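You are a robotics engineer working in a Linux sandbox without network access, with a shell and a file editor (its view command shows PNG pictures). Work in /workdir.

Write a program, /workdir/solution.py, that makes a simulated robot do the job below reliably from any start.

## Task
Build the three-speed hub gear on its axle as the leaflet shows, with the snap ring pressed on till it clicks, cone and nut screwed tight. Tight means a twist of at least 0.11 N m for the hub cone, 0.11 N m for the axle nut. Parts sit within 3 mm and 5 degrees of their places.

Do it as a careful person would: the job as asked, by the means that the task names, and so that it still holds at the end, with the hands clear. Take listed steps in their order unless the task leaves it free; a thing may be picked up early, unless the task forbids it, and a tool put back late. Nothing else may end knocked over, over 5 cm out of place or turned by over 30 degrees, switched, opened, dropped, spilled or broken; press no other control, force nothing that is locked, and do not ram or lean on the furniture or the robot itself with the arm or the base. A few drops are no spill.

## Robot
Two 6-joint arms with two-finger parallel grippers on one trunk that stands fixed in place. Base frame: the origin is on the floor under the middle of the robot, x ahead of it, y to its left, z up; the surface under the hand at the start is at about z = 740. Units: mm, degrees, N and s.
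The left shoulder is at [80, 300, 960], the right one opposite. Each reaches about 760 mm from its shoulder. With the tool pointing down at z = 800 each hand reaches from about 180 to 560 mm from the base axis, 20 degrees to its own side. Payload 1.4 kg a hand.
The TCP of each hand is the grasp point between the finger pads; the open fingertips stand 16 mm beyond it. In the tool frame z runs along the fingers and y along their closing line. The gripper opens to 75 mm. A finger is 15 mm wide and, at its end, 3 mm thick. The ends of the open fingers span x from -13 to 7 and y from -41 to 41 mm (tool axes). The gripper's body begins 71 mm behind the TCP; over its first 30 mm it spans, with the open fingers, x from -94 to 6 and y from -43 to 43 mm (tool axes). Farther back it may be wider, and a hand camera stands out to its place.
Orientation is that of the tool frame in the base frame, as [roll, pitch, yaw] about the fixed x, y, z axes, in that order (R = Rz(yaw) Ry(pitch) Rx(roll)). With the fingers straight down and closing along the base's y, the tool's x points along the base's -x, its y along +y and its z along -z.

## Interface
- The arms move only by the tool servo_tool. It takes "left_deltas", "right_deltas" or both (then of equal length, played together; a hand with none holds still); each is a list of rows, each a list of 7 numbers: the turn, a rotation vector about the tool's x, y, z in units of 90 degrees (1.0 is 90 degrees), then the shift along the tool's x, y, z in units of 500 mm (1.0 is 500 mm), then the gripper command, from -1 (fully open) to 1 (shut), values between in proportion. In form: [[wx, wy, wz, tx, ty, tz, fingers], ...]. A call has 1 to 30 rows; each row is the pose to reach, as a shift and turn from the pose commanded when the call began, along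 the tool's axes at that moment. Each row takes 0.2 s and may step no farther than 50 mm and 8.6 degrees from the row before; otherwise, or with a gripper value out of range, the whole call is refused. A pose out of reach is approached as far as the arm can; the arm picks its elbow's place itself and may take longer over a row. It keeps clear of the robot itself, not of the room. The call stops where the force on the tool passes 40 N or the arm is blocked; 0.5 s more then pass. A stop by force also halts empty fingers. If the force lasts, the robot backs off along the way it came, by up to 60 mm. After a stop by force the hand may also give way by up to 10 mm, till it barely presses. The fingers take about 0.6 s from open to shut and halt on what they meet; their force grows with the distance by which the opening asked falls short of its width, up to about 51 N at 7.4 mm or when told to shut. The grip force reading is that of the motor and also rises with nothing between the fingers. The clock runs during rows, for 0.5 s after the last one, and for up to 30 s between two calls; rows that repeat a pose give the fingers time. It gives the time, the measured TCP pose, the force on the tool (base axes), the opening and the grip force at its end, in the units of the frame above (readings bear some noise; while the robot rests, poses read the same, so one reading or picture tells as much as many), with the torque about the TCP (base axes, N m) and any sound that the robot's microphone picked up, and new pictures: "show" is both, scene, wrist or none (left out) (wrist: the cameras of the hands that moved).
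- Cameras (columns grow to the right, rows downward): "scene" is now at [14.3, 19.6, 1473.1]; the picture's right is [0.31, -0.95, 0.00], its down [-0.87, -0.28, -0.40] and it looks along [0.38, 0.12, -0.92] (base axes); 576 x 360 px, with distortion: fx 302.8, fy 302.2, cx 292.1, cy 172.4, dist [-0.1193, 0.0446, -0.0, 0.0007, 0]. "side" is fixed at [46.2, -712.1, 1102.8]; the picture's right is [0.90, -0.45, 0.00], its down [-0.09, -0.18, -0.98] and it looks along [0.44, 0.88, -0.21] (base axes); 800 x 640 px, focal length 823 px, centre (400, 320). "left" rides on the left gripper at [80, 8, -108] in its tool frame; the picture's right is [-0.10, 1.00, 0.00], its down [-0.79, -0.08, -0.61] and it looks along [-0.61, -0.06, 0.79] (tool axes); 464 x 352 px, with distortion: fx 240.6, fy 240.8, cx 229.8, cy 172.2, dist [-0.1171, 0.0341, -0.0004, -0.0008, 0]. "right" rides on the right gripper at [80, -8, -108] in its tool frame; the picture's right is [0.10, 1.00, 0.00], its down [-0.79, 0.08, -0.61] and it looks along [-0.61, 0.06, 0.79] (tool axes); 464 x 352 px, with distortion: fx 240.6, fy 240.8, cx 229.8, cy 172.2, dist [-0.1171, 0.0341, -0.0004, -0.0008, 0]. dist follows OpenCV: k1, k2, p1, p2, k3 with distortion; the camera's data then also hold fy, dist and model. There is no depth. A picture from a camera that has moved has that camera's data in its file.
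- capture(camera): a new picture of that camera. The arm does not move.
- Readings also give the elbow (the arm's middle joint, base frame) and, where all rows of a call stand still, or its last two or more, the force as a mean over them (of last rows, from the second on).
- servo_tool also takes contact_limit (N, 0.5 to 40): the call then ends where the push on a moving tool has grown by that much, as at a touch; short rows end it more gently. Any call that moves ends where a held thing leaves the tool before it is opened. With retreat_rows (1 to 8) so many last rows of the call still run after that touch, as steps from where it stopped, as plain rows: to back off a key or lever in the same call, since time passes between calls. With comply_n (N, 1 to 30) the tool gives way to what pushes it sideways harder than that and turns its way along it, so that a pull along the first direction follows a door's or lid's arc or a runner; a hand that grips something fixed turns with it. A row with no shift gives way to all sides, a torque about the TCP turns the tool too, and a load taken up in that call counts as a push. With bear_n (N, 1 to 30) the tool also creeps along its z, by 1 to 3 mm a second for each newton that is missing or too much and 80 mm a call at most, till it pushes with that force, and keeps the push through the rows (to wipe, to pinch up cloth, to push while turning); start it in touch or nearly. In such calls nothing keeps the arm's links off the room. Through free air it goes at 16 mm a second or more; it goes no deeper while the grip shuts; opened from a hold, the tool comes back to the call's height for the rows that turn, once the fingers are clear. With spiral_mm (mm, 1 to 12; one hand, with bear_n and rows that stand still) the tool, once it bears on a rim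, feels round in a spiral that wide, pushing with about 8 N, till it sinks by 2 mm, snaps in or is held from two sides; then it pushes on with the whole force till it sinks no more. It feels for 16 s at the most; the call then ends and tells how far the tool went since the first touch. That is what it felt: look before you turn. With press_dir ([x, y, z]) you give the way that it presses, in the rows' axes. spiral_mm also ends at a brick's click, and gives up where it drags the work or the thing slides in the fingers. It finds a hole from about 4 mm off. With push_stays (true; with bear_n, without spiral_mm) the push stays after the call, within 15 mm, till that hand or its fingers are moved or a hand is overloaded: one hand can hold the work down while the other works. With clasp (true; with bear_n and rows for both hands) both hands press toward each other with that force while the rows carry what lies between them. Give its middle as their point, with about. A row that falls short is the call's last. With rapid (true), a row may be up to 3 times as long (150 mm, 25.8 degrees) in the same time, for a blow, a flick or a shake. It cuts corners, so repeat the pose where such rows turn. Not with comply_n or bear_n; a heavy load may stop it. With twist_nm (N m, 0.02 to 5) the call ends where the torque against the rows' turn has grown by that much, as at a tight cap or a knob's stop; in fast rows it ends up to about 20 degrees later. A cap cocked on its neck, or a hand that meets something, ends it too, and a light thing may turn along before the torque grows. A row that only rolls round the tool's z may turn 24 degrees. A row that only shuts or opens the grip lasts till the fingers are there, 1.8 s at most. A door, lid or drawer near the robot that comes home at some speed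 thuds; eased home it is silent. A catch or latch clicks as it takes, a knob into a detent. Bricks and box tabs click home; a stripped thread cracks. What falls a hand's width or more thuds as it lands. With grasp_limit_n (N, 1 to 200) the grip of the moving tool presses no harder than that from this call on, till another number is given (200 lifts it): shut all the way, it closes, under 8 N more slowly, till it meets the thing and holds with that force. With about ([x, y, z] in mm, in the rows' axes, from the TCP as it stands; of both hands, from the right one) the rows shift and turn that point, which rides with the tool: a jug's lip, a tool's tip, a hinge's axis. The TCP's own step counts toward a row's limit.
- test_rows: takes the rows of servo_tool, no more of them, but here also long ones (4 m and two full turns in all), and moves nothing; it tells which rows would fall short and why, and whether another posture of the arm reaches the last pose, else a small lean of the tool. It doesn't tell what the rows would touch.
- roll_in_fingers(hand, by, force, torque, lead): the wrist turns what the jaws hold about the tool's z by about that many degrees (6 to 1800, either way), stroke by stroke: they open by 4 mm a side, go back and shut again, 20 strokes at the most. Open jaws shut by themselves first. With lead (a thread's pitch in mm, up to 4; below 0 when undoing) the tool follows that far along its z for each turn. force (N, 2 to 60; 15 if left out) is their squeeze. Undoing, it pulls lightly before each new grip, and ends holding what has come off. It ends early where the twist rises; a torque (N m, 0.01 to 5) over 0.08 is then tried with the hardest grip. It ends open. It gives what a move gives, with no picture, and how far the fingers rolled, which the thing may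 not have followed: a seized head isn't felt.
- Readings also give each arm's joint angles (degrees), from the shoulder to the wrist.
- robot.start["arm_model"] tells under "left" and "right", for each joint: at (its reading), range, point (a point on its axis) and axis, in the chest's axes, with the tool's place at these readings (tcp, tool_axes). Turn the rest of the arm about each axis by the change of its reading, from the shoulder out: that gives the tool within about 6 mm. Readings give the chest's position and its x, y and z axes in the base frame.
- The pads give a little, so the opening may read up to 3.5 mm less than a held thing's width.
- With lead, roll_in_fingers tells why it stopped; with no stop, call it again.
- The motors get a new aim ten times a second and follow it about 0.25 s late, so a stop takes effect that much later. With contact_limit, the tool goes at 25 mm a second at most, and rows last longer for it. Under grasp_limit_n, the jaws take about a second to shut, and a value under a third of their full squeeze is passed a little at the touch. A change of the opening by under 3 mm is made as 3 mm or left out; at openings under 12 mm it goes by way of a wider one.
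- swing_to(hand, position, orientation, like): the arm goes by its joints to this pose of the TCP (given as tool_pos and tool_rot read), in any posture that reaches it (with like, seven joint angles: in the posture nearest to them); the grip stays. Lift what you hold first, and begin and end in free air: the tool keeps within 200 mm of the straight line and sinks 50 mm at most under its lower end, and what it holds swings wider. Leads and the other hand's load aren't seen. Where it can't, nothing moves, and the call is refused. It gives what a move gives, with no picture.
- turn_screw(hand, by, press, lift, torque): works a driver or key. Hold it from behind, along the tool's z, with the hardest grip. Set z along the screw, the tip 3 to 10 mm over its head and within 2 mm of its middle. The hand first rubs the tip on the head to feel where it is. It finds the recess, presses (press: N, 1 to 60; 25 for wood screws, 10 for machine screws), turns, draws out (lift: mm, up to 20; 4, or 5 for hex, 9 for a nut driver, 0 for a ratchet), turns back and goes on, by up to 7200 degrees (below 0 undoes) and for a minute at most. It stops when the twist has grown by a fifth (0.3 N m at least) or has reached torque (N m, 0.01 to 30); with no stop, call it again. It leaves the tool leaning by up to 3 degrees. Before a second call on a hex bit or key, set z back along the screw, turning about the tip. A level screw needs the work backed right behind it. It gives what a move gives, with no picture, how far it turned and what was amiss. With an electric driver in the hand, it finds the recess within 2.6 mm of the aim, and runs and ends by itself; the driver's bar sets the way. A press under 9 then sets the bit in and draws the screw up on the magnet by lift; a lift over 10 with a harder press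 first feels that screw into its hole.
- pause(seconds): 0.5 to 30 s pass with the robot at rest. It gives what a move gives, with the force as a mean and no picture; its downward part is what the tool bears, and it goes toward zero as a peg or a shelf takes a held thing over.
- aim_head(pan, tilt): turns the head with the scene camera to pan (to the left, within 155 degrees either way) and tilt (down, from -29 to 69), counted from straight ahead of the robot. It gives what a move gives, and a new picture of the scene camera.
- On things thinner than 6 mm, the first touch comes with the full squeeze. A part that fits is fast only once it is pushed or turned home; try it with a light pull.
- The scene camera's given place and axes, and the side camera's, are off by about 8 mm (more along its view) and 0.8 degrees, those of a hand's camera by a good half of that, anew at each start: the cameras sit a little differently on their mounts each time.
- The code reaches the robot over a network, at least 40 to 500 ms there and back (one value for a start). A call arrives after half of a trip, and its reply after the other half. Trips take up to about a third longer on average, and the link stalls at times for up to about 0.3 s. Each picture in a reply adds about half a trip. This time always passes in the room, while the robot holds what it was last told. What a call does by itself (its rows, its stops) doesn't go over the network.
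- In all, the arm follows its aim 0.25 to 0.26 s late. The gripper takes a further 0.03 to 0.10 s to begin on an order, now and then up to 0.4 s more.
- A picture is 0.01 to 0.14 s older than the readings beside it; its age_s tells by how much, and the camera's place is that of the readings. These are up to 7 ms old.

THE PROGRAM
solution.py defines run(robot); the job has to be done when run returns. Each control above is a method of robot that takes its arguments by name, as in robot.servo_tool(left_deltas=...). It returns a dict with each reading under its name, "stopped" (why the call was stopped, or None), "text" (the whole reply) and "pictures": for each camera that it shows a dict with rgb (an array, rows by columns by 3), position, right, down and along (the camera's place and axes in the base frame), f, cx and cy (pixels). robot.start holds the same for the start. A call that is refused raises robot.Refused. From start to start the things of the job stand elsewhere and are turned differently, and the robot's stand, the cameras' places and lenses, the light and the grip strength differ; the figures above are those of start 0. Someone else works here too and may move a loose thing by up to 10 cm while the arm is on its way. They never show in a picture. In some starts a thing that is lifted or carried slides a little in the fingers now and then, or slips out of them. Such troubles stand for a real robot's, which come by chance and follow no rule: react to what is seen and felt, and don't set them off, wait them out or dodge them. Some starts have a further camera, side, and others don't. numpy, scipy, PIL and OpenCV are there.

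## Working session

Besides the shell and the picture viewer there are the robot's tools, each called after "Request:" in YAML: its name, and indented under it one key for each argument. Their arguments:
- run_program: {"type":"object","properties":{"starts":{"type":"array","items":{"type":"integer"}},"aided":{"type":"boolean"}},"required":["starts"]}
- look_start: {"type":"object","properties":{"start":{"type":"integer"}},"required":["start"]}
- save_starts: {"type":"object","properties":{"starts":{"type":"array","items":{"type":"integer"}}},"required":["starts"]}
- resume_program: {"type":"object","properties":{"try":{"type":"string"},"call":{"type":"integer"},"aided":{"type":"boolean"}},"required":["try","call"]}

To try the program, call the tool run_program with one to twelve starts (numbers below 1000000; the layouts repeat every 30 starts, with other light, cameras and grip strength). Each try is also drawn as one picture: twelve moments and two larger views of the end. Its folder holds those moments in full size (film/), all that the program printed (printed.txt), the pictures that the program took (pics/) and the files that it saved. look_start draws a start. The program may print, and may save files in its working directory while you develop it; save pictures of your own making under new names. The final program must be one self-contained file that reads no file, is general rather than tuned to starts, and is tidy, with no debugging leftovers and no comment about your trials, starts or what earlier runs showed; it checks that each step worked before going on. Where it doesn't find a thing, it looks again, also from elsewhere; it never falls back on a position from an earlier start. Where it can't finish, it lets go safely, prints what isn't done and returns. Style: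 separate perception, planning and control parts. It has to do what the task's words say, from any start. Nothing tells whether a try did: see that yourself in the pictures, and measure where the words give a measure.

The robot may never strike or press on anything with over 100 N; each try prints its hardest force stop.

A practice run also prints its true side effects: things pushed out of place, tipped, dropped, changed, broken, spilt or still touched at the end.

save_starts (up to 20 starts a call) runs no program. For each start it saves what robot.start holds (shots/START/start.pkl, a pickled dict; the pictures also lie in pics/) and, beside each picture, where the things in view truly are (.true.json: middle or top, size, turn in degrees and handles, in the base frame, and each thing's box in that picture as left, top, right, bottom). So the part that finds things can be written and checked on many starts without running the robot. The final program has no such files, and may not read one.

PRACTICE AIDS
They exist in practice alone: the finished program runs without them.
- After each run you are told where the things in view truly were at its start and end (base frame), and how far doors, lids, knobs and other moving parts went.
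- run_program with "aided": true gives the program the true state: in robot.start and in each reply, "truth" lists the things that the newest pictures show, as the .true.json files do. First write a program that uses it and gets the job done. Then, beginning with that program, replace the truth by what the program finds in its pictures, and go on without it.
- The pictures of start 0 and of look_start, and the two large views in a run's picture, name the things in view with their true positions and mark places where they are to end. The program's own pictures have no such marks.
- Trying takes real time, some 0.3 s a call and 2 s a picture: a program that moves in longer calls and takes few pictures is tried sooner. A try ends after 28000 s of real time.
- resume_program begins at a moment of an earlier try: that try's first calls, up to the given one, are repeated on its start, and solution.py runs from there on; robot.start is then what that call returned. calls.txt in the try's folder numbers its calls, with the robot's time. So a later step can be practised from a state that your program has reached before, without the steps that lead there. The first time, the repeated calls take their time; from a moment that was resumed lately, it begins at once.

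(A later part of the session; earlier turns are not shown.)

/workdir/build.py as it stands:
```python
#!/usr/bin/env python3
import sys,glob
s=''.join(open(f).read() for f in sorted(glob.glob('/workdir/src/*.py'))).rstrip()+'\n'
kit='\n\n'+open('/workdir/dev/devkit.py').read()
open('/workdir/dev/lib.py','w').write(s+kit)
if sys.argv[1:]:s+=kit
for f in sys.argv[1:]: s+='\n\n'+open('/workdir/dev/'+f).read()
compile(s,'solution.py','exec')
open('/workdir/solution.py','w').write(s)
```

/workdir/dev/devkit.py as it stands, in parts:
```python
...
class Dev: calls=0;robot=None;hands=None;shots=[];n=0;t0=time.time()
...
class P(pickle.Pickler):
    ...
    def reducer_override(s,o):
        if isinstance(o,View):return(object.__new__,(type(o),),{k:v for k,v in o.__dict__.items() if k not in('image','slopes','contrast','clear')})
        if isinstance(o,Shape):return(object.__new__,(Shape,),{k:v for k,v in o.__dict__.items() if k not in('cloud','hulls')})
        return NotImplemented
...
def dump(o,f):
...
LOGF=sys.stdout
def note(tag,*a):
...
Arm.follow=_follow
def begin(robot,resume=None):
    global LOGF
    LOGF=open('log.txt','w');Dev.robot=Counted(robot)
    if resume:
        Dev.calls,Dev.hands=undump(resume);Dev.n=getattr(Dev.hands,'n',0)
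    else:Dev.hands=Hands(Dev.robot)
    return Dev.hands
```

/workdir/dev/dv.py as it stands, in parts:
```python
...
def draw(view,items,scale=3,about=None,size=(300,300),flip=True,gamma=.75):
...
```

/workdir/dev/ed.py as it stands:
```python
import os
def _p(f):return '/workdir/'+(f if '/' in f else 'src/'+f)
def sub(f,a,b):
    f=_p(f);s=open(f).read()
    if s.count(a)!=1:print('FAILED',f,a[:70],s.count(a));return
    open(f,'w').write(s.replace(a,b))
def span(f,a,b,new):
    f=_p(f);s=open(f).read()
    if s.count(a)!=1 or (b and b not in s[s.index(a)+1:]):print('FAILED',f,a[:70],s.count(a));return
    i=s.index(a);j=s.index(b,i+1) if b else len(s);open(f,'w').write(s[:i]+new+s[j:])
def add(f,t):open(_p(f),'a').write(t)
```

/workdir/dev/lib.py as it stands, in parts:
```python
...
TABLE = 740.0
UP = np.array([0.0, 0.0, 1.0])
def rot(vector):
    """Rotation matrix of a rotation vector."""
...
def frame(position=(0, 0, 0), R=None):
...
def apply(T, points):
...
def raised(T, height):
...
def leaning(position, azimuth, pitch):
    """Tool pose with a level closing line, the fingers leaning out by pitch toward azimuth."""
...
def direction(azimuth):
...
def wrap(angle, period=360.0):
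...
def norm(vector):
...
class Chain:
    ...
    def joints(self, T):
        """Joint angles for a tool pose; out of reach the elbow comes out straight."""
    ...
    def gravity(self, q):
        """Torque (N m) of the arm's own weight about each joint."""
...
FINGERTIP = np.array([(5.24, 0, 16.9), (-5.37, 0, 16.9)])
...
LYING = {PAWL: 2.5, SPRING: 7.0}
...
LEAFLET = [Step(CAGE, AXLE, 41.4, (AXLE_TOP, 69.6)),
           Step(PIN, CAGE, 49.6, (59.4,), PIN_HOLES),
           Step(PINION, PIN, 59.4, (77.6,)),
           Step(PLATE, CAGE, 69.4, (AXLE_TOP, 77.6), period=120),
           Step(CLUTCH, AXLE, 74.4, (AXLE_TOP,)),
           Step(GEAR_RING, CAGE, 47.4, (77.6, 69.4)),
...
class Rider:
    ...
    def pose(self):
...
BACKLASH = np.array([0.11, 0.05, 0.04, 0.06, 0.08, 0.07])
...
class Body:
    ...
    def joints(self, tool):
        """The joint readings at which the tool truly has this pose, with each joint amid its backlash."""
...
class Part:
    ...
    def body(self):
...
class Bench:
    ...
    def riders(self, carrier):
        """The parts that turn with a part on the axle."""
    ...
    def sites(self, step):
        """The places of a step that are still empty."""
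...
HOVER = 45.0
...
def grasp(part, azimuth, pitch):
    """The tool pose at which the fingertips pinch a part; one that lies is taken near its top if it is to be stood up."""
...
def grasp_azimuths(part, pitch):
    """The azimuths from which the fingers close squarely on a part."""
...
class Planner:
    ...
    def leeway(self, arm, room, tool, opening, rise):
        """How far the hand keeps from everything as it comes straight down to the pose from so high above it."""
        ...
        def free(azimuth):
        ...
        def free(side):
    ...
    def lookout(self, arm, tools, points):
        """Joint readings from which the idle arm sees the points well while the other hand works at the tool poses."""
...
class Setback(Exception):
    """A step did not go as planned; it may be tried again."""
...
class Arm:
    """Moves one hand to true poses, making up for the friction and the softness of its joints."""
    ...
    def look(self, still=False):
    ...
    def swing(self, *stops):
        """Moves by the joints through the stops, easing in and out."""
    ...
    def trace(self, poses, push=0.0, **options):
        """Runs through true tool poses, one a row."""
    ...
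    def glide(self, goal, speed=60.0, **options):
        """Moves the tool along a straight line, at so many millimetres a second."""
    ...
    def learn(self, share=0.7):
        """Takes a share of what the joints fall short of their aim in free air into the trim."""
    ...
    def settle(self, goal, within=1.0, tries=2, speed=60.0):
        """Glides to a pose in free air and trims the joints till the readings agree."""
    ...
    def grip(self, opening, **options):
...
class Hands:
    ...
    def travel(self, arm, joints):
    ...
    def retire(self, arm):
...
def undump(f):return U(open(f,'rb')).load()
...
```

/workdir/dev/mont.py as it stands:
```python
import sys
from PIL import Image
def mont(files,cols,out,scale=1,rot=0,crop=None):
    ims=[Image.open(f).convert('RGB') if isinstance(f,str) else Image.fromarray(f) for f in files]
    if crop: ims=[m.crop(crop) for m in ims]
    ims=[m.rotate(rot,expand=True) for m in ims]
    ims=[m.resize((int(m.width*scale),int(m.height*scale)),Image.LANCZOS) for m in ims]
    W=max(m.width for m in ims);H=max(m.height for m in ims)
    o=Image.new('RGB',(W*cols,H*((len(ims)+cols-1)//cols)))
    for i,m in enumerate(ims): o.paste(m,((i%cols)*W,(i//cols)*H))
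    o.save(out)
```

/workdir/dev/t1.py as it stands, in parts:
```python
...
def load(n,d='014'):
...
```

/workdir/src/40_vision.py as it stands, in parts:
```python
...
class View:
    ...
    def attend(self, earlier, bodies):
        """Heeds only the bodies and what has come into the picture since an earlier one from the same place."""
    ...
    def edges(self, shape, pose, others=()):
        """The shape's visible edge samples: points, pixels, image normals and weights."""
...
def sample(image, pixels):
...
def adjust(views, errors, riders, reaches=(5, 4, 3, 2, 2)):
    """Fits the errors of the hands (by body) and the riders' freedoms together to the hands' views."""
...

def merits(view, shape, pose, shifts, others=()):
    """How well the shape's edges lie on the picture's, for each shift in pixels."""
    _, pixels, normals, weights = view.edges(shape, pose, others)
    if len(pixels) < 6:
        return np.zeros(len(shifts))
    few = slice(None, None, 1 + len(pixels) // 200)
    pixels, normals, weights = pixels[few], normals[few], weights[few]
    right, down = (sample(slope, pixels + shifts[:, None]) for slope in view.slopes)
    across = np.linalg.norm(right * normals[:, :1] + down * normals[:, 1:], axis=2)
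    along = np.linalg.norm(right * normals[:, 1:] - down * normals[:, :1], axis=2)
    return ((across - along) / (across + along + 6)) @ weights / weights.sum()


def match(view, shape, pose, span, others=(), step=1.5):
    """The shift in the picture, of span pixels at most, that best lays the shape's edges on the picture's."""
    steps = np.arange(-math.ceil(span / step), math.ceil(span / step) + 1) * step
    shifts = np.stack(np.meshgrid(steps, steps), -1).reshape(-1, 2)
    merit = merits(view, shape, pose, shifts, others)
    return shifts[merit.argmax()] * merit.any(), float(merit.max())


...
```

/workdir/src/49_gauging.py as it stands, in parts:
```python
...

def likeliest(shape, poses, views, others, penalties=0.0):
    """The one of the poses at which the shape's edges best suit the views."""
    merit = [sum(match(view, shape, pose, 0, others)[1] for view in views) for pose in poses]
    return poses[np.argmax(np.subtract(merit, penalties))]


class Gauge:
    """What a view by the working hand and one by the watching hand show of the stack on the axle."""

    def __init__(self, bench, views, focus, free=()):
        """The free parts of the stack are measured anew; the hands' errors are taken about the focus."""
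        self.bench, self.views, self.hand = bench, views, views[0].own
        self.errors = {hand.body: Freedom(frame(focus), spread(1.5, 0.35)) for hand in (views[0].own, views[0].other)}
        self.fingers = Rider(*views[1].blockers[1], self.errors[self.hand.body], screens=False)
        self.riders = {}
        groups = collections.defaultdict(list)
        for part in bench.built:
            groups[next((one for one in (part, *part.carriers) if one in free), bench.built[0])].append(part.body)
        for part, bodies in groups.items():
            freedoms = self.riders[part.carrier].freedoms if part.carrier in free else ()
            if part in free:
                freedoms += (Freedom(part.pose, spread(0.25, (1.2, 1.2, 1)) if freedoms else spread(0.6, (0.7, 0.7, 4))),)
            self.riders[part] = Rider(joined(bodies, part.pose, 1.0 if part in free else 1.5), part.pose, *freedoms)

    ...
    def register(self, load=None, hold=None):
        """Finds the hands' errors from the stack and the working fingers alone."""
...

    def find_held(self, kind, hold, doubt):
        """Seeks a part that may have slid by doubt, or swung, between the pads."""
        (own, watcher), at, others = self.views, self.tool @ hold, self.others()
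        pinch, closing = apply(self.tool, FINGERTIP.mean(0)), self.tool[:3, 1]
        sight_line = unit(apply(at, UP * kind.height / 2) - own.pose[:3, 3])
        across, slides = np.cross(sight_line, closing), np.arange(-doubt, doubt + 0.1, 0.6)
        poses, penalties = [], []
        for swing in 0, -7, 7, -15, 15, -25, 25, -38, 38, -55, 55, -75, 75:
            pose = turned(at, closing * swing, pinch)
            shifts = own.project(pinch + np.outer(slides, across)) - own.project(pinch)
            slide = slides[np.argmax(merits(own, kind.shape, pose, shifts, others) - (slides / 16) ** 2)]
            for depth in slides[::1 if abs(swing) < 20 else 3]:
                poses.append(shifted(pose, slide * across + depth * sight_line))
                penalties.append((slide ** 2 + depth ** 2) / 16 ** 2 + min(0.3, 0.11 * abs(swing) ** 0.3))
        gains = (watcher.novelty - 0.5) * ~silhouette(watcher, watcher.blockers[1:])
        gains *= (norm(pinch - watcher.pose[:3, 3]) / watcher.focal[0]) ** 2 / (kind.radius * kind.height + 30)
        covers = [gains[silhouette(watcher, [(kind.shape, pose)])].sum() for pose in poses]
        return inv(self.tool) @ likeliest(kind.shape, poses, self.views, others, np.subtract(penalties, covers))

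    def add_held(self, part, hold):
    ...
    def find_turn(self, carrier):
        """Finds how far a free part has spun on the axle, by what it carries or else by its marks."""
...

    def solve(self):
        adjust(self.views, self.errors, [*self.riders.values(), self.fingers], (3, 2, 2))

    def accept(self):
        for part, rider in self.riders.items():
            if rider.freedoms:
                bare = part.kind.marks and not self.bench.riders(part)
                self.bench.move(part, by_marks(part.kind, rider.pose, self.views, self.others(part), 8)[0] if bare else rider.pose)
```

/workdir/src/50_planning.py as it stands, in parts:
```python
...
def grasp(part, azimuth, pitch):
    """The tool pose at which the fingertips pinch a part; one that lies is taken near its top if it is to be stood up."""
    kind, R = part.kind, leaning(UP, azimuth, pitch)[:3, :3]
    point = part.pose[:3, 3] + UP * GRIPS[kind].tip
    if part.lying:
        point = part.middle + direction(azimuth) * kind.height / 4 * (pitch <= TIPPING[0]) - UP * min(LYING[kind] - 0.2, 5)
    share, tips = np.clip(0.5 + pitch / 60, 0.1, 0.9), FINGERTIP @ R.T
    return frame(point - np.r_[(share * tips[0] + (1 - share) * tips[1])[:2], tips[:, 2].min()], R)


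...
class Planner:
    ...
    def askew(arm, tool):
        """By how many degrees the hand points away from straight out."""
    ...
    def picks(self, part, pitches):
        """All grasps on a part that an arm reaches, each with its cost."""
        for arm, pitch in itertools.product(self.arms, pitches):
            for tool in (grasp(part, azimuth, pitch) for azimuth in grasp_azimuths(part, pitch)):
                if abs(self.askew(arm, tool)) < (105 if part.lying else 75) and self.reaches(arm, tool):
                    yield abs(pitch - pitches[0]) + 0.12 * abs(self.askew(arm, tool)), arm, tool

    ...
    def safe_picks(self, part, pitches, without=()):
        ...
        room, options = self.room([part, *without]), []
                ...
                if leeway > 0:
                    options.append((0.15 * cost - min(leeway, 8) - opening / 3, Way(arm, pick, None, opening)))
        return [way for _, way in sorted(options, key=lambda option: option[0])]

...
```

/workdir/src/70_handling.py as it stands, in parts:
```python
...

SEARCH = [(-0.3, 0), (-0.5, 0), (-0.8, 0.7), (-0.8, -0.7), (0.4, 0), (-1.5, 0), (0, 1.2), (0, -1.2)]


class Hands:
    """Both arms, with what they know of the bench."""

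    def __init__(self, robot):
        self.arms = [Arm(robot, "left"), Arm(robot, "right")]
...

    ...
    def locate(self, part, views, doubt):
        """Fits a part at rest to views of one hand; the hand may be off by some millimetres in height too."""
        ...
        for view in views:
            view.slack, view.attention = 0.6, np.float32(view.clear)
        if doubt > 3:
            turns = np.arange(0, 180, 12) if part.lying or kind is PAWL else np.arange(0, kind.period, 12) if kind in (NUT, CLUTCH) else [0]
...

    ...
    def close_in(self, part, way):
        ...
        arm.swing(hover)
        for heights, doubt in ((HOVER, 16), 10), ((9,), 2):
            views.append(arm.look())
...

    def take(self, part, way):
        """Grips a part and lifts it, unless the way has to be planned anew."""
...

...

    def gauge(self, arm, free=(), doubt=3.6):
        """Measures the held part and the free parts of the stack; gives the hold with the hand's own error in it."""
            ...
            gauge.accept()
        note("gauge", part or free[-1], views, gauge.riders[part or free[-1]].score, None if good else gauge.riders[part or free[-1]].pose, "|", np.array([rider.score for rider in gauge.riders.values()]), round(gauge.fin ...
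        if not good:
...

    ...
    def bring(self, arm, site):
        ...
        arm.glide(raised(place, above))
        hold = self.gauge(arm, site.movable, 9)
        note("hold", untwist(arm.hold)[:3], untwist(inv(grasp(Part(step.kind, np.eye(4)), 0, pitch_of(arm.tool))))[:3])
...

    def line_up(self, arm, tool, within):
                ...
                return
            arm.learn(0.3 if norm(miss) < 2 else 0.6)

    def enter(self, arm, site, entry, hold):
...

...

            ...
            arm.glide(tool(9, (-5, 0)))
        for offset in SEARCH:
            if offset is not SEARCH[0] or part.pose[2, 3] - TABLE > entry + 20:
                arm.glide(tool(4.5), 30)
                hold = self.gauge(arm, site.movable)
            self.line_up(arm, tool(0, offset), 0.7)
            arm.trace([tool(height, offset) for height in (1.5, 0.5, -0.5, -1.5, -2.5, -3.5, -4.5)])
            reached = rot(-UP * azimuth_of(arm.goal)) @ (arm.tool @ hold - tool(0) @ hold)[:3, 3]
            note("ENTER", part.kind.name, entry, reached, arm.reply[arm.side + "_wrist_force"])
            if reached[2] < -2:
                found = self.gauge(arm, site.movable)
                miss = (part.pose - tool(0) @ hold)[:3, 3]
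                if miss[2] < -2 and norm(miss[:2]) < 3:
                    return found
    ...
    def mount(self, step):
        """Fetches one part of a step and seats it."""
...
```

```bash
cd /workdir/dev && cat > /tmp/e.py <<'E'
from ed import *
span('40_vision.py','def merits(','def match(','''def merits(view, shape, pose, shifts, others=(), full=None):
    """How well the shape's edges lie on the picture's, for each shift in pixels; fewer edges than full count for less."""
    _, pixels, normals, weights = view.edges(shape, pose, others)
    if len(pixels) < 6:
        return np.zeros(len(shifts))
    few, total = slice(None, None, 1 + len(pixels) // 200), weights.sum()
    pixels, normals, weights = pixels[few], normals[few], weights[few]
    right, down = (sample(slope, pixels + shifts[:, None]) for slope in view.slopes)
    across = np.linalg.norm(right * normals[:, :1] + down * normals[:, 1:], axis=2)
    along = np.linalg.norm(right * normals[:, 1:] - down * normals[:, :1], axis=2)
    merit = ((across - along) / (across + along + 6)) @ weights / weights.sum()
    return merit if full is None else (merit - 0.12) * min(1, total / full)


''')
span('49_gauging.py','def likeliest(','class Gauge','''def likeliest(shape, poses, views, others, penalties=0.0):
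    """The one of the poses at which the shape's edges best suit the views."""
    full = 0.4 * len(shape.edges(np.array([200, 0, 0]))[0])
    merit = [sum(merits(view, shape, pose, np.zeros((1, 2)), others, full)[0] for view in views) for pose in poses]
    return poses[np.argmax(np.subtract(merit, penalties))]


''')
sub('49_gauging.py','''    def find_held(self, kind, hold, doubt):
        """Seeks a part that may have slid by doubt, or swung, between the pads."""''','''    def find_held(self, kind, hold, known):
        """Seeks a part that may have slid or swung between the pads, which is less likely once its hold is known."""''')
sub('49_gauging.py','np.arange(-doubt, doubt + 0.1, 0.6)','np.arange(-10, 11) * 0.6')
sub('49_gauging.py','''penalties.append((slide ** 2 + depth ** 2) / 16 ** 2 + min(0.3, 0.11 * abs(swing) ** 0.3))''','''moved = slide ** 2 + depth ** 2
                penalties.append(moved / 16 ** 2 + known * min(0.15, moved / 30) + min(0.3, 0.11 * abs(swing) ** 0.3))''')
span('49_gauging.py','    def solve(self):','    def accept','''    def measure(self, load, hold, known):
        """Fits everything to the views; where they agree, the parts take their measured poses."""
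        self.register(load, hold)
        if load is not None:
            self.add_held(load, self.find_held(load.kind, hold, known))
        if self.free and self.free[0].kind.marks:
            self.find_turn(self.free[0])
        adjust(self.views, self.errors, [*self.riders.values(), self.fingers], (3, 2, 2))
        good = all(rider.score > 0.35 or rider.samples < 15 for rider in self.riders.values())
        if good:
            self.accept()
        return good

''')
sub('49_gauging.py','self.bench, self.views, self.hand = bench, views, views[0].own','self.bench, self.views, self.hand, self.free = bench, views, views[0].own, free')
span('70_handling.py','    def gauge(self','        note("gauge"','''    def gauge(self, arm, free=(), known=True):
        """Measures the held part and the free parts of the stack; gives the hold with the hand's own error in it."""
        part, views = arm.load, [arm.look(), arm.other.look(still=True)]
        views[1].attend(self.background, [one.body for one in self.bench.built])
        gauge = Gauge(self.bench, views, apply(arm.tool, FINGERTIP[0]), free)
        good = gauge.measure(part, arm.hold, known)
''')
sub('70_handling.py','self.gauge(arm, site.movable, 9)','self.gauge(arm, site.movable, known=False)')
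sub('70_handling.py','''            view.slack, view.attention = 0.6, np.float32(view.clear)
''','''            view.slack, view.attention = 0.05 if view is views[-1] else 0.8, np.float32(view.clear)
''')
span('70_handling.py','        for heights, doubt in ((HOVER, 16), 10)','    def take(','''        for attempt in range(6):
            views.append(arm.look())
            if self.locate(part, views, 2 if attempt else 10) < 0.4:
                raise Setback(f"the {part.kind.name} is not where it was")
            azimuth = min(grasp_azimuths(part, pitch), key=lambda azimuth: abs(wrap(azimuth - planned)))
            if abs(wrap(azimuth - planned)) > 20:
                arm.swing(hover)
                return False
            tool = grasp(part, azimuth, pitch)
            miss = rot(-UP * azimuth) @ (apply(arm.tool, FINGERTIP[0]) - apply(tool, FINGERTIP[0]))
            note("closing in", miss)
            if (np.abs(miss) < (2.2, 1.8, 1.1)).all():
                return True
            if not attempt:
                arm.glide(raised(tool, HOVER))
                arm.settle(raised(tool, 16), 1.5)
                continue
            if attempt > 1 and miss[2] < 2.5:
                arm.learn(0.4)
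            arm.trace([raised(tool, height) for height in (10, 10, 7, 4, 2, 0.7, 0)])
        raise Setback(f"the fingers do not get round the {part.kind.name}")

''')
sub('70_handling.py','''(1.5, 0.5, -0.5, -1.5, -2.5, -3.5, -4.5)''','''(1.5, 0.5, -0.5, -1.5, -2.5, -3.5)''')
sub('70_handling.py','''            if reached[2] < -2:
                found = self.gauge(arm, site.movable)
                miss = (part.pose - tool(0) @ hold)[:3, 3]
                if miss[2] < -2 and norm(miss[:2]) < 3:''','''            if reached[2] < -1.2:
                found = self.gauge(arm, site.movable)
                miss = (part.pose - tool(0) @ hold)[:3, 3]
                if miss[2] < -1.5 and norm(miss[:2]) < 3:''')
sub('dev/devkit.py','def begin(','''def _measure(s,*a,_f=Gauge.measure):
    if Dev.robot:dump((s,a),f'g{Dev.n+1:03d}.pkl')
    return _f(s,*a)
Gauge.measure=_measure
def begin(''')
sub('dev/devkit.py',"if isinstance(o,Shape):return(object.__new__,(Shape,)","if isinstance(o,Shape):return(object.__new__,(type(o),)")
E
PYTHONPATH=. python /tmp/e.py; cat > x1.py <<'E'
def run(robot):
    h=begin(robot,'/workdir/runs/035_start0/cp_moved708.pkl');b=h.bench
    try:
        for step in LEAFLET[7:8]:
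            for k in range(9):
                if b.sites(step):h.mount(step)
    except Exception:
        traceback.print_exc(file=LOGF,limit=-3)
    LOGF.flush()
E
cd .. && ./build.py x1.py
```

```text
(no output)
```

Request:
resume_program:
  try: "035_start0"
  call: 708

```text
start 0: the program ran to its end; ended at 1346 s after 161 calls; force stops 0; side effects: none; picture: runs/037_start0/film.png
truly, at the start (base frame, mm): planet cage middle [369.0, 134.0, 749.0], turned -79.0 degrees; pinion pin middle [384.0, -37.0, 764.0], turned -88.0 degrees; planet pinion middle [455.0, 141.0, 745.0], turned 22.0 degrees; pinion pin middle [385.0, -77.0, 764.0], turned -88.0 degrees; planet pinion middle [498.0, 298.0, 745.0], turned 144.0 degrees; pinion pin middle [387.0, -117.0, 764.0], turned -88.0 degrees; planet pinion middle [307.0, 232.0, 745.0], turned 96.0 degrees; cage plate middle [441.0, -50.0, 762.0], turned -48.0 degrees; sliding clutch middle [444.0, 341.0, 749.0], turned 67.0 degrees; gear ring middle [308.0, 426.0, 760.0], turned -89.0 degrees; clutch spring middle [626.0, -198.0, 749.0], turned -124.0 degrees; pawl middle [251.0, -50.0, 747.0], turned -121.0 degrees; pawl middle [488.0, 14.0, 742.0], turned 155.0 degrees; ball ring middle [590.0, 136.0, 750.0], turned -142.0 degrees; sprocket driver middle [613.0, 18.0, 754.0], turned 65.0 degrees; sprocket middle [464.0, -134.0, 762.0], turned -78.0 degrees
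truly, at the end (base frame, mm): planet cage middle [458.0, 80.0, 791.0], turned 170.0 degrees; sliding clutch middle [458.0, 80.0, 824.0], turned 41.0 degrees; gear ring middle [459.0, 80.0, 808.0], turned -132.0 degrees; clutch spring middle [459.0, 80.0, 843.0], turned -71.0 degrees; pawl middle [446.0, 92.0, 829.0], turned -131.0 degrees; pawl middle [344.0, 60.0, 742.0], turned 143.0 degrees; ball ring middle [590.0, 136.0, 750.0], turned -142.0 degrees; sprocket driver middle [613.0, 18.0, 754.0], turned 65.0 degrees; sprocket middle [464.0, -134.0, 762.0], turned -78.0 degrees; hub ball race middle [435.0, -215.0, 762.0], turned -88.0 degrees; snap ring middle [498.0, -216.0, 762.0], turned -88.0 degrees; hub cone middle [511.0, 229.0, 747.0], turned -62.0 degrees; axle nut middle [367.0, 323.0, 744.0], turned 162.0 degrees; pedal frame middle [368.0, -450.0, 782.0], turned -84.0 degrees; hub parts board middle [449.0, -130.0, 752.0], turned -88.0 degrees; dust cap middle [363.0, -355.0, 757.0], turned -90.0 degrees
truly, parts that move: brown carton right bottom flap turns from 90 (shut) to 0 (open) degrees: -0 at the start, -0 to -0 on the way, -0 at the end
```

```bash
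cd /workdir && cat runs/037_start0/log.txt
```

```text
   c708 way pawl left 44.0 30.7 1.6
   c708 turn left 40.0 -74.7 15.3 1
   c714 gripped 55.0 56
   c715 turned [-0.6  0.3  1.3  0.3 -0.1 -0.2] 46.6
[85 c726] locate pawl 0.71 [-32.4 118.6  -0.4] tilt [-0.  -0.1] yaw -68.2 [0.71]
   c726 closing in [-1.2 -1.6 44.9]
[86 c730] locate pawl 0.71 [-31.7 118.6  -0.4] tilt [-0.  -0.2] yaw -70.6 [0.71]
   c730 closing in [-0.  -0.5 15.7]
[87 c733] locate pawl 0.71 [-31.6 119.   -0.5] tilt [ 0.  -0.3] yaw -70.6 [0.71]
   c733 closing in [-1.  -0.3 -1.6]
[88 c736] locate pawl 0.73 [-30.9 119.5  -1. ] tilt [-0.  -0.3] yaw -71.5 [0.73]
   c736 closing in [-1.1  0.1 -0.5]
   c737 gripped 10.8 12
[89 c749] gauge pawl 0.65 [-16.1  12.8 159.2] tilt [ 0.4 -1. ] yaw -133.2 | [0.64 0.68 0.65] 0.92 [ 9.8 -0.1 20.3] [ 1.3 -0.4 47.7 46.3]
   c749 hold [ 9.8 -0.1 20.3] [10.1  0.  23.3]
checkpoint over12 call 749 t 33
[90 c755] gauge pawl 0.53 [-14.5  13.8  88.3] tilt [ 0.6 -0.2] yaw -133.9 | [0.63 0.67 0.53] 0.84 [10.  -0.1 20.9] [ 1.3 -0.3 47.4 47. ]
   c756 lined [-3.2  0.4 -1.9]
   c757 lined [-2.  -0.6 -1.4]
   c758 lined [ 0.7  0.1 -0.7]
   c759 ENTER pawl 87.4 [ 2.2  0.4 -0.4] [-3.1, 3.6, 7.7]
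[91 c763] gauge pawl 0.44 [-11.5  12.   92.3] tilt [-0.5  0. ] yaw -132.9 | [0.63 0.68 0.44] 0.87 [ 9.9 -0.  20.5] [ 1.3 -0.1 47.4 46. ]
   c764 lined [0.7 0.6 0.6]
   c765 ENTER pawl 87.4 [ 2.4  0.8 -0.4] [-2.0, 2.3, 7.8]
[92 c769] gauge pawl 0.5 [-11.2  10.6  92.6] tilt [-0.3  0.3] yaw -134.1 | [0.62 0.66 0.5 ] 0.84 [ 9.9 -0.1 20.7] [ 1.3 -0.1 47.5 46.1]
   c770 lined [ 1.7 -0.6  1.3]
   c771 lined [ 0.7  1.3 -0. ]
   c772 lined [-0.5  0.2 -1.5]
   c773 ENTER pawl 87.4 [ 0.5  1.5 -0.8] [-2.3, 1.9, 5.3]
[93 c777] gauge pawl 0.54 [-10.5  12.8  92.1] tilt [-0.1 -0.1] yaw -133.2 | [0.62 0.69 0.54] 0.81 [ 9.5 -0.1 20.4] [ 1.4 -0.1 47.5 45.9]
   c778 lined [ 0.6 -0.5  0.3]
   c779 ENTER pawl 87.4 [ 1.2 -0.9 -0.7] [-4.6, 3.3, 11.8]
[94 c783] gauge pawl 0.5 [-13.1  12.   91. ] tilt [0.1 0.2] yaw -134.4 | [0.61 0.66 0.5 ] 0.8 [10.3 -0.1 20.9] [ 1.4 -0.2 47.6 46.2]
   c784 lined [-1.3 -0.2 -1.1]
   c785 lined [-0.3 -0.  -0.5]
   c786 ENTER pawl 87.4 [ 1.9  0.4 -1.3] [-5.3, 3.1, 6.2]
[95 c789] gauge pawl 0.42 [-9.9 10.  87.7] tilt [-0.5  0.1] yaw -133.9 | [0.63 0.66 0.42] 0.87 [10.1 -0.  20.6] [ 1.4 -0.2 47.4 46.8]
[96 c793] gauge pawl 0.45 [-11.2  11.1  92.3] tilt [-0.4 -0.4] yaw -133.0 | [0.63 0.68 0.45] 0.83 [ 9.9 -0.1 20.4] [ 1.4 -0.2 47.4 46.1]
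   c794 lined [-0.1  0.1 -0.1]
   c795 ENTER pawl 87.4 [-0.6  0.4 -3. ] [-0.8, 0.7, 2.0]
[97 c798] gauge pawl 0.43 [-11.6  11.1  84.6] tilt [-0.4  0.3] yaw -134.1 | [0.63 0.68 0.43] 0.84 [ 9.7 -0.1 21. ] [ 1.4 -0.3 47.5 46.5]
   c799 SEAT pawl [ 0.8 -1.2  0.9] [-5.2, 4.2, 4.7]
[98 c805] gauge pawl 0.57 [-11.6  12.1  81.1] tilt [1.1 0.4] yaw -133.7 | [0.63 0.66 0.57] 0.88  [ 1.3 -0.3 47.  46.1]
checkpoint built12 call 806 t 92
   c806 detour pawl right 30.0 31.9 [337.   48.2 757.5] 0.0 28
[99 c817] locate pawl 0.75 [ 30.9 -64.    2.6] tilt [-25.9 -51.1] yaw -26.9 [0.57 0.75]
   c817 closing in [ 4.8  3.4 43.6]
[100 c821] locate pawl 0.8 [ 30.3 -62.9   1.7] tilt [-25.7 -51.2] yaw -26.6 [0.8  0.57]
   c821 closing in [-0.2 -0.  16.1]
[101 c824] locate pawl 0.79 [ 30.6 -62.5   1.2] tilt [-25.8 -51.2] yaw -26.6 [0.79 0.56]
   c824 closing in [-1.1  0.6  1.1]
[102 c827] locate pawl 0.76 [ 30.3 -62.7   1.9] tilt [-25.7 -51.2] yaw -26.5 [0.76 0.53]
   c827 closing in [2.1 0.1 0.3]
   c828 gripped 10.8 12
   c834 down 3.0 [-0.2  0.9  3.2]
   c835 down 1.5 [-0.1  1.1  3. ]
   c836 down 0.0 [0.5 1.9 2.1]
   c837 down -1.5 [1.6 3.7 1.7]
checkpoint moved840 call 840 t 118
   c840 detour pawl left -38.0 -85.5 [411.4 195.7 759.2] 0.0 28
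[103 c851] locate pawl 0.65 [-109.   -16.4    3.2] tilt [-35.1 -45.3] yaw -37.8 [0.65 0.57]
   c851 closing in [-1.2 -5.2 42. ]
[104 c856] locate pawl 0.67 [-108.9  -16.4    3.5] tilt [-35.4 -45.1] yaw -38.1 [0.67 0.57]
   c856 closing in [ 0.  -0.2 16.2]
[105 c859] locate pawl 0.66 [-109.   -15.8    3.7] tilt [-35.4 -45.1] yaw -38.1 [0.66 0.54]
   c859 closing in [1.9 2.1 1.2]
[106 c862] locate pawl 0.68 [-109.   -15.8    3.6] tilt [-35.4 -45. ] yaw -38.0 [0.68 0.56]
   c862 closing in [-0.6 -0.1  3.5]
[107 c865] locate pawl 0.65 [-109.3  -15.3    3.9] tilt [-35.5 -45. ] yaw -37.9 [0.65 0.53]
   c865 closing in [0.4 2.6 2.7]
[108 c868] locate pawl 0.69 [-109.   -16.1    3.7] tilt [-35.4 -45.1] yaw -37.7 [0.69 0.58]
   c868 closing in [-0.3  1.1  2.8]
Traceback (most recent call last):
  File "solution.py", line 2173, in mount
    if self.take(part, way):
       ~~~~~~~~~^^^^^^^^^^^
  File "solution.py", line 1991, in take
    if not self.close_in(part, way):
           ~~~~~~~~~~~~~^^^^^^^^^^^
  File "solution.py", line 1986, in close_in
    raise Setback(f"the fingers do not get round the {part.kind.name}")
<run_path>.Setback: the fingers do not get round the pawl
```

```bash
cd /workdir/dev; rm -f ../pics/a.png;  python sn.py 037_start0 99 102 103 104 105 108 s=5 w=450 c=4 last; ls ../runs/037_start0/film; grep -E '^(857|860|863|866|869) ' ../runs/037_start0/moves.txt | cut -c1-220
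```

```text
00_1101s.png
01_1101s.png
02_1161s.png
03_1161s.png
04_1161s.png
05_1224s.png
06_1224s.png
07_1288s.png
08_1288s.png
09_1288s.png
10_1346s.png
11_1346s.png
857 1 0 7 -61.273 58.7 73.22 67.517 -33.775 62.05 -0.067 0.163 -0.377 0.261 -0.002 0.086 -0.14 0.31 -0.06 -0.64 -0.259 0.57 -61.374 58.535 73.025 67.726 -33.669 62.066 -1.0 1.0 -1.0 -1.0 -0.388 1.0
860 1 0 7 -61.23 58.509 73.793 67.103 -33.862 62.118 -0.051 0.129 -0.083 0.009 -0.069 0.081 0.14 0.31 -0.06 -0.64 -0.53 0.57 -61.218 58.355 73.572 68.062 -34.201 62.296 0.417 1.0 1.0 -1.0 -1.0 1.0
863 1 0 7 -61.246 58.506 73.837 67.042 -33.872 62.153 -0.051 0.129 -0.083 0.009 -0.069 0.081 0.006 0.31 -0.06 -0.64 -0.53 0.57 -61.351 58.359 73.383 67.534 -34.27 62.529 -0.796 1.0 -1.0 -1.0 -0.467 1.0
866 1 0 7 -61.245 58.359 74.068 66.951 -33.875 62.167 -0.051 0.129 -0.083 0.009 -0.069 0.081 0.015 0.31 -0.06 -0.64 -0.53 0.57 -61.206 58.222 73.769 67.506 -34.302 62.589 0.522 1.0 1.0 -1.0 -0.862 1.0
869 1 0 7 -61.246 58.577 73.656 67.21 -33.843 62.048 -0.051 0.129 -0.083 0.009 -0.069 0.081 0.007 0.31 -0.06 -0.64 -0.271 -0.379 -61.298 58.114 73.955 67.337 -34.33 62.491 -0.316 1.0 1.0 -1.0 -1.0 -0.404
```

View /workdir/pics/a.png

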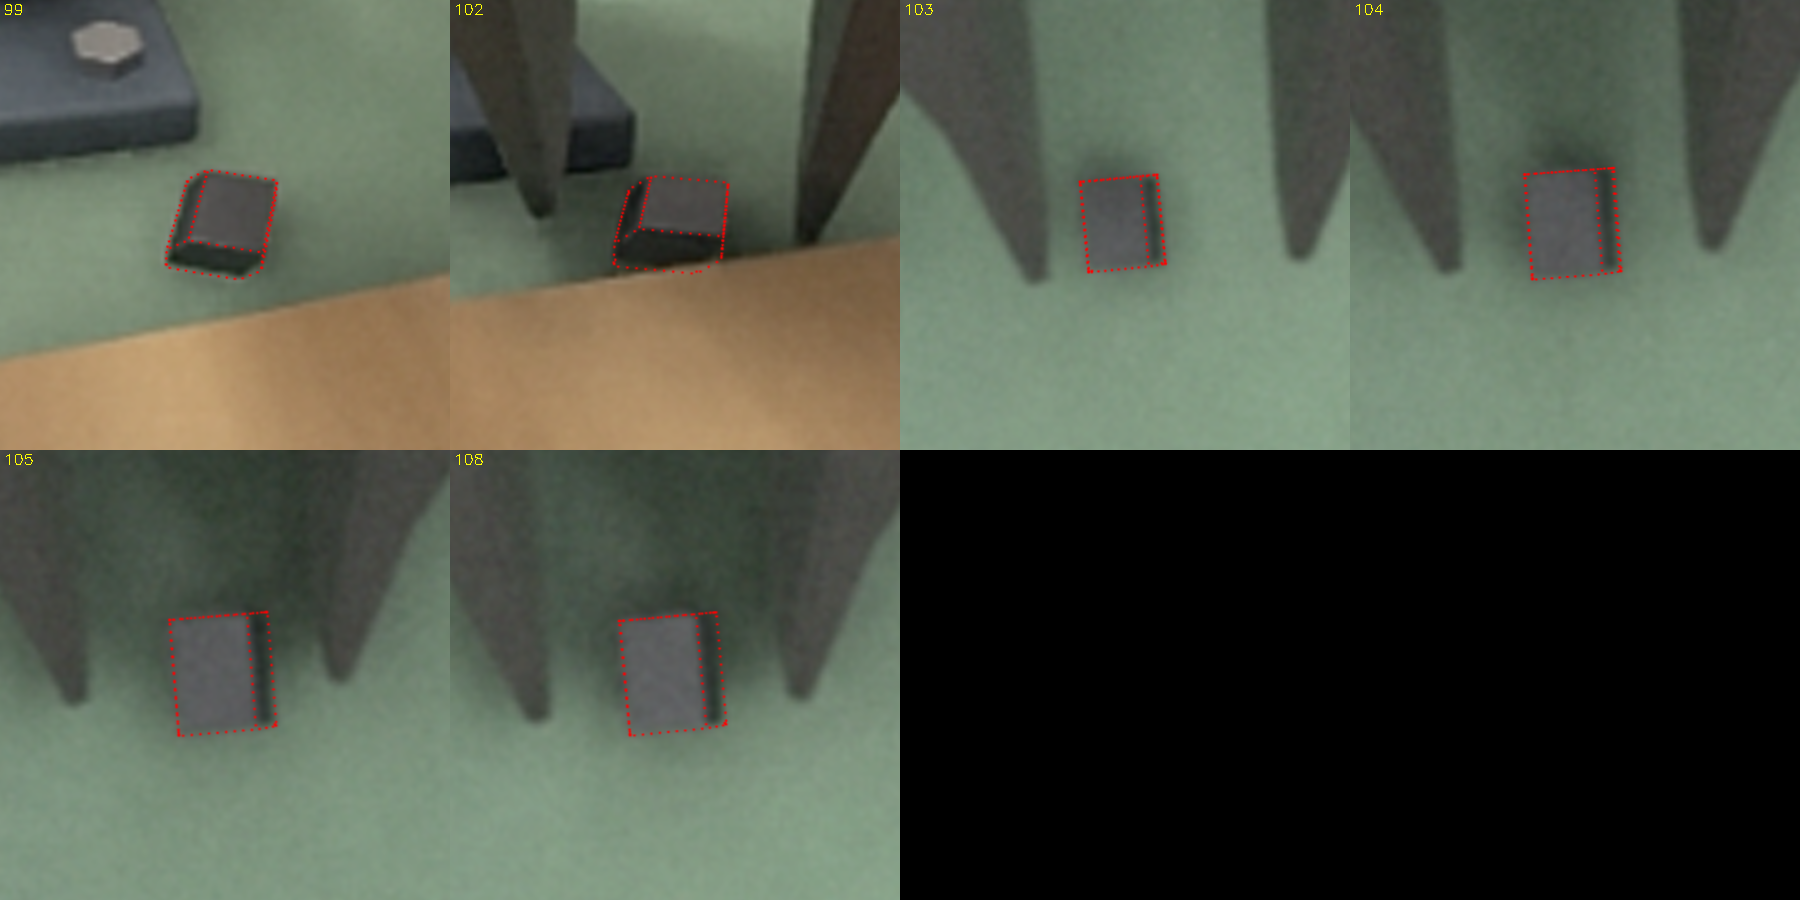

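```bash
cd /workdir/dev; cat > t9.py <<'E'
from dv import *
import glob
c,h=undump('../runs/032_start0/cp_built11.pkl')
for sign,arm in((1,h.arms[0]),(-1,h.arms[1])):
  M=np.concatenate([np.loadtxt(f,ndmin=2) for p in sys.argv[1:] for f in glob.glob(f'../runs/{p}/moves.txt')]);M=M[M[:,1]==sign]
  aim,trim,lead,q,play=M[:,4:].reshape(-1,5,6).transpose(1,0,2);G=np.array([arm.chain.gravity(x) for x in aim])
  z=np.array([arm.chain.tool(x)[2,3] for x in aim])
  print(sign,len(M))
  for j in range(6):
    r=(q-aim-BACKLASH*play)[:,j];X=np.c_[np.ones(len(r)),lead[:,j]/Arm.LOST_MOTION[j],G[:,j]-G[:,j].mean()];w=np.ones(len(r))
    for _ in range(8):
        b=np.linalg.lstsq(X*w[:,None],r*w,rcond=None)[0];e=r-X@b;s=1.48*np.median(abs(e));w=1/np.sqrt(1+(e/2/s)**2)
    print(j+1,b.round(3),'sig %.3f'%s,'G %.1f %.1f'%(G[:,j].mean(),G[:,j].std()))
E
python t9.py '02[5-9]_*' '03*'
```

```text
1 165
1 [0.   0.01 0.  ] sig 0.110 G 0.0 0.0
2 [-0.01 -0.   -0.04] sig 0.210 G 8.7 1.9
3 [ 0.03 -0.06  0.  ] sig 0.268 G 4.5 0.7
4 [ 0.05 -0.01  0.16] sig 0.351 G 0.5 0.6
5 [-0.    0.09  0.15] sig 0.211 G 0.0 0.1
6 [ 0.    0.04 -0.  ] sig 0.209 G 0.0 0.0
-1 248
1 [ 0.01 -0.01  0.  ] sig 0.102 G 0.0 0.0
2 [ 0.12 -0.01 -0.01] sig 0.350 G 10.9 1.1
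3 [-0.21 -0.18 -0.27] sig 0.561 G 5.6 0.5
4 [ 0.03 -0.05 -0.3 ] sig 0.559 G 0.7 0.2
5 [ 0.15  0.28 -0.39] sig 0.045 G -0.0 0.0
6 [0.11 0.12 0.  ] sig 0.133 G 0.0 0.0
```

```bash
cd /workdir/dev && cat > /tmp/e.py <<'E'
from ed import *
sub('70_handling.py','''            if (np.abs(miss) < (2.2, 1.8, 1.1)).all():
                return True''','''            if (np.abs(miss) < np.array([2.2, 1.8, 5 if part.lying else 1.1]) + 0.4 * max(0, attempt - 2)).all():
                return True''')
sub('70_handling.py','''            if attempt > 1 and miss[2] < 2.5:
                arm.learn(0.4)''','''            if attempt > 1 and miss[2] < 2.5 and not part.lying:
                arm.learn(0.3)''')
sub('50_planning.py','UP * min(LYING[kind] - 0.2, 5)','UP * min(LYING[kind] + 0.3, 5)')
span('70_handling.py','SEARCH = ','\n\n\nclass Hands','SEARCH = [(-0.8, 0), (-0.8, 0), (-1.1, 0.5), (-1.1, -0.5), (0, 0), (-2, 0), (-0.8, 1.1), (-0.8, -1.1)] * 2')
sub('70_handling.py','''        for offset in SEARCH:
            if offset is not SEARCH[0] or part.pose[2, 3] - TABLE > entry + 20:
                arm.glide(tool(4.5), 30)''','''        for attempt, offset in enumerate(SEARCH):
            if attempt or part.pose[2, 3] - TABLE > entry + 20:
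                arm.glide(tool(5, offset), 30)''')
sub('70_handling.py','arm.learn(0.3 if norm(miss) < 2 else 0.6)','arm.learn(0.2 if norm(miss) < 2 else 0.4)')
sub('50_planning.py','''            if abs(self.askew(arm, tool))''' if 0 else 'options.append((0.15 * cost - min(leeway, 8) - opening / 3','options.append((0.15 * cost - min(leeway, 8) - opening / 3')
E
PYTHONPATH=. python /tmp/e.py; cat > x1.py <<'E'
def run(robot):
    h=begin(robot,'/workdir/runs/037_start0/cp_moved840.pkl');b=h.bench
    try:
        for step in LEAFLET[7:10]:
            for k in range(9):
                if b.sites(step):h.mount(step)
    except Exception:
        traceback.print_exc(file=LOGF,limit=-3)
    LOGF.flush()
E
cd .. && ./build.py x1.py
```

```text
(no output)
```

Request:
resume_program:
  try: "037_start0"
  call: 840

```text
start 0: the program ran to its end; ended at 1334 s after 19 calls; force stops 0; side effects: none; picture: runs/038_start0/film.png
truly, at the start (base frame, mm): planet cage middle [369.0, 134.0, 749.0], turned -79.0 degrees; pinion pin middle [384.0, -37.0, 764.0], turned -88.0 degrees; planet pinion middle [455.0, 141.0, 745.0], turned 22.0 degrees; pinion pin middle [385.0, -77.0, 764.0], turned -88.0 degrees; planet pinion middle [498.0, 298.0, 745.0], turned 144.0 degrees; pinion pin middle [387.0, -117.0, 764.0], turned -88.0 degrees; planet pinion middle [307.0, 232.0, 745.0], turned 96.0 degrees; cage plate middle [441.0, -50.0, 762.0], turned -48.0 degrees; sliding clutch middle [444.0, 341.0, 749.0], turned 67.0 degrees; gear ring middle [308.0, 426.0, 760.0], turned -89.0 degrees; clutch spring middle [626.0, -198.0, 749.0], turned -124.0 degrees; pawl middle [251.0, -50.0, 747.0], turned -121.0 degrees; pawl middle [488.0, 14.0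, 742.0], turned 155.0 degrees; ball ring middle [590.0, 136.0, 750.0], turned -142.0 degrees; sprocket driver middle [613.0, 18.0, 754.0], turned 65.0 degrees; sprocket middle [464.0, -134.0, 762.0], turned -78.0 degrees
truly, at the end (base frame, mm): planet cage middle [458.0, 80.0, 791.0], turned 170.0 degrees; sliding clutch middle [458.0, 80.0, 824.0], turned 41.0 degrees; gear ring middle [459.0, 80.0, 808.0], turned -132.0 degrees; clutch spring middle [459.0, 80.0, 843.0], turned -71.0 degrees; pawl middle [446.0, 92.0, 829.0], turned -131.0 degrees; pawl middle [357.0, 75.0, 742.0], turned 132.0 degrees; ball ring middle [590.0, 136.0, 750.0], turned -142.0 degrees; sprocket driver middle [613.0, 18.0, 754.0], turned 65.0 degrees; sprocket middle [464.0, -134.0, 762.0], turned -78.0 degrees; hub ball race middle [435.0, -215.0, 762.0], turned -88.0 degrees; snap ring middle [498.0, -216.0, 762.0], turned -88.0 degrees; hub cone middle [511.0, 229.0, 747.0], turned -62.0 degrees; axle nut middle [367.0, 323.0, 744.0], turned 162.0 degrees; pedal frame middle [368.0, -450.0, 782.0], turned -84.0 degrees; hub parts board middle [449.0, -130.0, 752.0], turned -88.0 degrees; dust cap middle [363.0, -355.0, 757.0], turned -90.0 degrees
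```

```bash
cd /workdir && cat runs/038_start0/log.txt
```

```text
   c840 detour pawl left -38.0 -85.5 [411.9 195.6 759.1] 0.0 28
[103 c851] locate pawl 0.67 [-108.5  -15.6    3.1] tilt [-35.1 -45.3] yaw -37.8 [0.67 0.6 ]
   c851 closing in [ 0.4 -2.8 43.3]
[104 c855] locate pawl 0.71 [-109.   -15.9    3.7] tilt [-35.5 -45. ] yaw -38.2 [0.71 0.62]
   c855 closing in [-1.   0.4 14.3]
[105 c858] locate pawl 0.73 [-109.7  -16.4    3.5] tilt [-35.5 -44.9] yaw -38.3 [0.73 0.63]
   c858 closing in [-0.9  0.6  3.2]
   c859 gripped 0.0 12
Traceback (most recent call last):
  File "solution.py", line 2258, in run
    if b.sites(step):h.mount(step)
                     ~~~~~~~^^^^^^
  File "solution.py", line 2173, in mount
    if self.take(part, way):
       ~~~~~~~~~^^^^^^^^^^^
  File "solution.py", line 1998, in take
    raise Setback(f"the fingers missed the {part.kind.name}")
<run_path>.Setback: the fingers missed the pawl
```

```bash
cd /workdir/dev && cat > x2.py <<'E'
def run(robot):
    h=begin(robot,'/workdir/runs/037_start0/cp_moved840.pkl');b=h.bench
    try:
        arm=h.arms[0];spot=np.array([318,85,TABLE]);az=-128
        def tool(p,z):
            R=leaning(UP,az,p)[:3,:3];t=FINGERTIP@R.T;return frame(spot+UP*z-t[t[:,2].argmin()],R)
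        h.retire(arm.other)
        room=h.planner.room();note('clear',[round(h.planner.leeway(arm,room,tool(p,0),28,40),1) for p in(0,-15,-25,-32,-38)])
        h.travel(arm,arm.body.joints(tool(-25,40)));arm.grip(28)
        j=h.planner.lookout(arm.other,[tool(p,z) for p in(0,-38,-25) for z in(0,40)],np.array([spot,spot+UP*40+direction(az)*40]));h.travel(arm.other,j)
        V=[]
        for p in(0,-15,-25,-32,-38):
            arm.glide(tool(p,25));arm.settle(tool(p,12),1);out=[]
            for z in(7,5,3,1.5,0,-1.5,-3):
                arm.glide(tool(p,z),15);zz=apply(arm.tool,FINGERTIP)[:,2].min()-TABLE;out.append(zz)
                if zz>z+3:break
            note('pitch',p,np.array(out),arm.reply['left_wrist_force'],arm.reply['left_wrist_torque']);V.append(arm.other.look())
            arm.glide(tool(p,25))
        dump((spot,V),'touch.pkl')
    except Exception:
        traceback.print_exc(file=LOGF,limit=-3)
    LOGF.flush()
E
cd .. && ./build.py x2.py
```

```text
(no output)
```

Request:
resume_program:
  try: "037_start0"
  call: 840

```text
start 0: the program ran to its end; ended at 1328 s after 10 calls; force stops 0; side effects: none; picture: runs/039_start0/film.png
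truly, at the start (base frame, mm): planet cage middle [369.0, 134.0, 749.0], turned -79.0 degrees; pinion pin middle [384.0, -37.0, 764.0], turned -88.0 degrees; planet pinion middle [455.0, 141.0, 745.0], turned 22.0 degrees; pinion pin middle [385.0, -77.0, 764.0], turned -88.0 degrees; planet pinion middle [498.0, 298.0, 745.0], turned 144.0 degrees; pinion pin middle [387.0, -117.0, 764.0], turned -88.0 degrees; planet pinion middle [307.0, 232.0, 745.0], turned 96.0 degrees; cage plate middle [441.0, -50.0, 762.0], turned -48.0 degrees; sliding clutch middle [444.0, 341.0, 749.0], turned 67.0 degrees; gear ring middle [308.0, 426.0, 760.0], turned -89.0 degrees; clutch spring middle [626.0, -198.0, 749.0], turned -124.0 degrees; pawl middle [251.0, -50.0, 747.0], turned -121.0 degrees; pawl middle [488.0, 14.0, 742.0], turned 155.0 degrees; ball ring middle [590.0, 136.0, 750.0], turned -142.0 degrees; sprocket driver middle [613.0, 18.0, 754.0], turned 65.0 degrees; sprocket middle [464.0, -134.0, 762.0], turned -78.0 degrees
truly, at the end (base frame, mm): planet cage middle [458.0, 80.0, 791.0], turned 170.0 degrees; sliding clutch middle [458.0, 80.0, 824.0], turned 41.0 degrees; gear ring middle [459.0, 80.0, 808.0], turned -132.0 degrees; clutch spring middle [459.0, 80.0, 843.0], turned -71.0 degrees; pawl middle [446.0, 92.0, 829.0], turned -131.0 degrees; pawl middle [344.0, 60.0, 742.0], turned 143.0 degrees; ball ring middle [590.0, 136.0, 750.0], turned -142.0 degrees; sprocket driver middle [613.0, 18.0, 754.0], turned 65.0 degrees; sprocket middle [464.0, -134.0, 762.0], turned -78.0 degrees; hub ball race middle [435.0, -215.0, 762.0], turned -88.0 degrees; snap ring middle [498.0, -216.0, 762.0], turned -88.0 degrees; hub cone middle [511.0, 229.0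, 747.0], turned -62.0 degrees; axle nut middle [367.0, 323.0, 744.0], turned 162.0 degrees; hub parts board middle [449.0, -130.0, 752.0], turned -88.0 degrees; dust cap middle [363.0, -355.0, 757.0], turned -90.0 degrees; hub leaflet middle [795.0, 85.0, 873.0], turned -92.0 degrees
truly, parts that move: brown carton right bottom flap turns from 90 (shut) to 0 (open) degrees: -0 at the start, -0 to -0 on the way, -0 at the end
```

```bash
cd /workdir && cat runs/039_start0/log.txt; cd dev; rm -f ../pics/a.png; python - <<'E'
from dv import *
spot,V=undump('../runs/039_start0/touch.pkl')
mont([draw(v,[],3,spot+UP*25+direction(-128)*30,(600,420),gamma=.6) for v in V],3,'../pics/a.png')
E
```

```text
   c842 clear [np.float64(12.6), np.float64(12.6), np.float64(11.9), np.float64(9.3), np.float64(5.7)]
Traceback (most recent call last):
  File "solution.py", line 2206, in f
    Dev.calls+=1;o=getattr(s.r,k)(**kw)
                   ~~~~~~~~~~~~~~^^^^^^
Refused: it found no way there; nothing movedTraceback (most recent call last):
  File "<stdin>", line 2, in <module>
  File "/workdir/dev/lib.py", line 2224, in undump
    def undump(f):return U(open(f,'rb')).load()
                           ~~~~^^^^^^^^
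FileNotFoundError: [Errno 2] No such file or directory: '../runs/039_start0/touch.pkl'
```

```bash
cd /workdir && tail -12 runs/039_start0/calls.txt | cut -c1-400; cat runs/039_start0/moves.txt | cut -c1-200; cat runs/039_start0/printed.txt | tail; tail -3 runs/035_start0/calls.txt | cut -c1-400
```

```text
838 1297.2 s servo_tool
839 1298.8 s servo_tool
840 1301.2 s servo_tool
841 1302.3 s swing_to
842 1307.7 s servo_tool
843 1308.7 s swing_to
844 1315.5 s servo_tool
845 1317.0 s servo_tool
846 1318.5 s servo_tool
847 1320.1 s swing_to
848 1325.0 s servo_tool
849 1327.4 s servo_tool
842 -1 0 17 -19.745 15.775 73.947 90.279 0.0 0.255 0.0 0.0 0.0 0.0 0.0 0.0 -0.14 -0.31 -0.06 0.64 -0.53 -0.57 -19.974 15.493 73.904 90.506 -0.201 -0.574 -1.0 -1.0 -1.0 1.0 -1.0 -1.0
845 1 0 25 -57.266 37.643 94.823 58.301 -22.957 69.462 0.0 0.0 0.0 0.0 0.0 0.0 -0.14 0.31 0.06 -0.64 -0.53 0.57 -57.466 37.923 94.573 58.282 -22.845 69.652 -1.0 1.0 1.0 -1.0 -1.0 1.0
848 -1 0 14 34.099 33.391 87.36 32.463 -28.918 -46.963 0.0 0.0 0.0 0.0 0.0 0.0 0.14 0.31 0.06 -0.64 -0.53 -0.57 34.299 33.163 87.6 32.756 -28.673 -46.591 1.0 1.0 1.0 -1.0 -1.0 -1.0
796 1233.8 s capture
797 1234.1 s capture
798 1236.3 s servo_tool
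```

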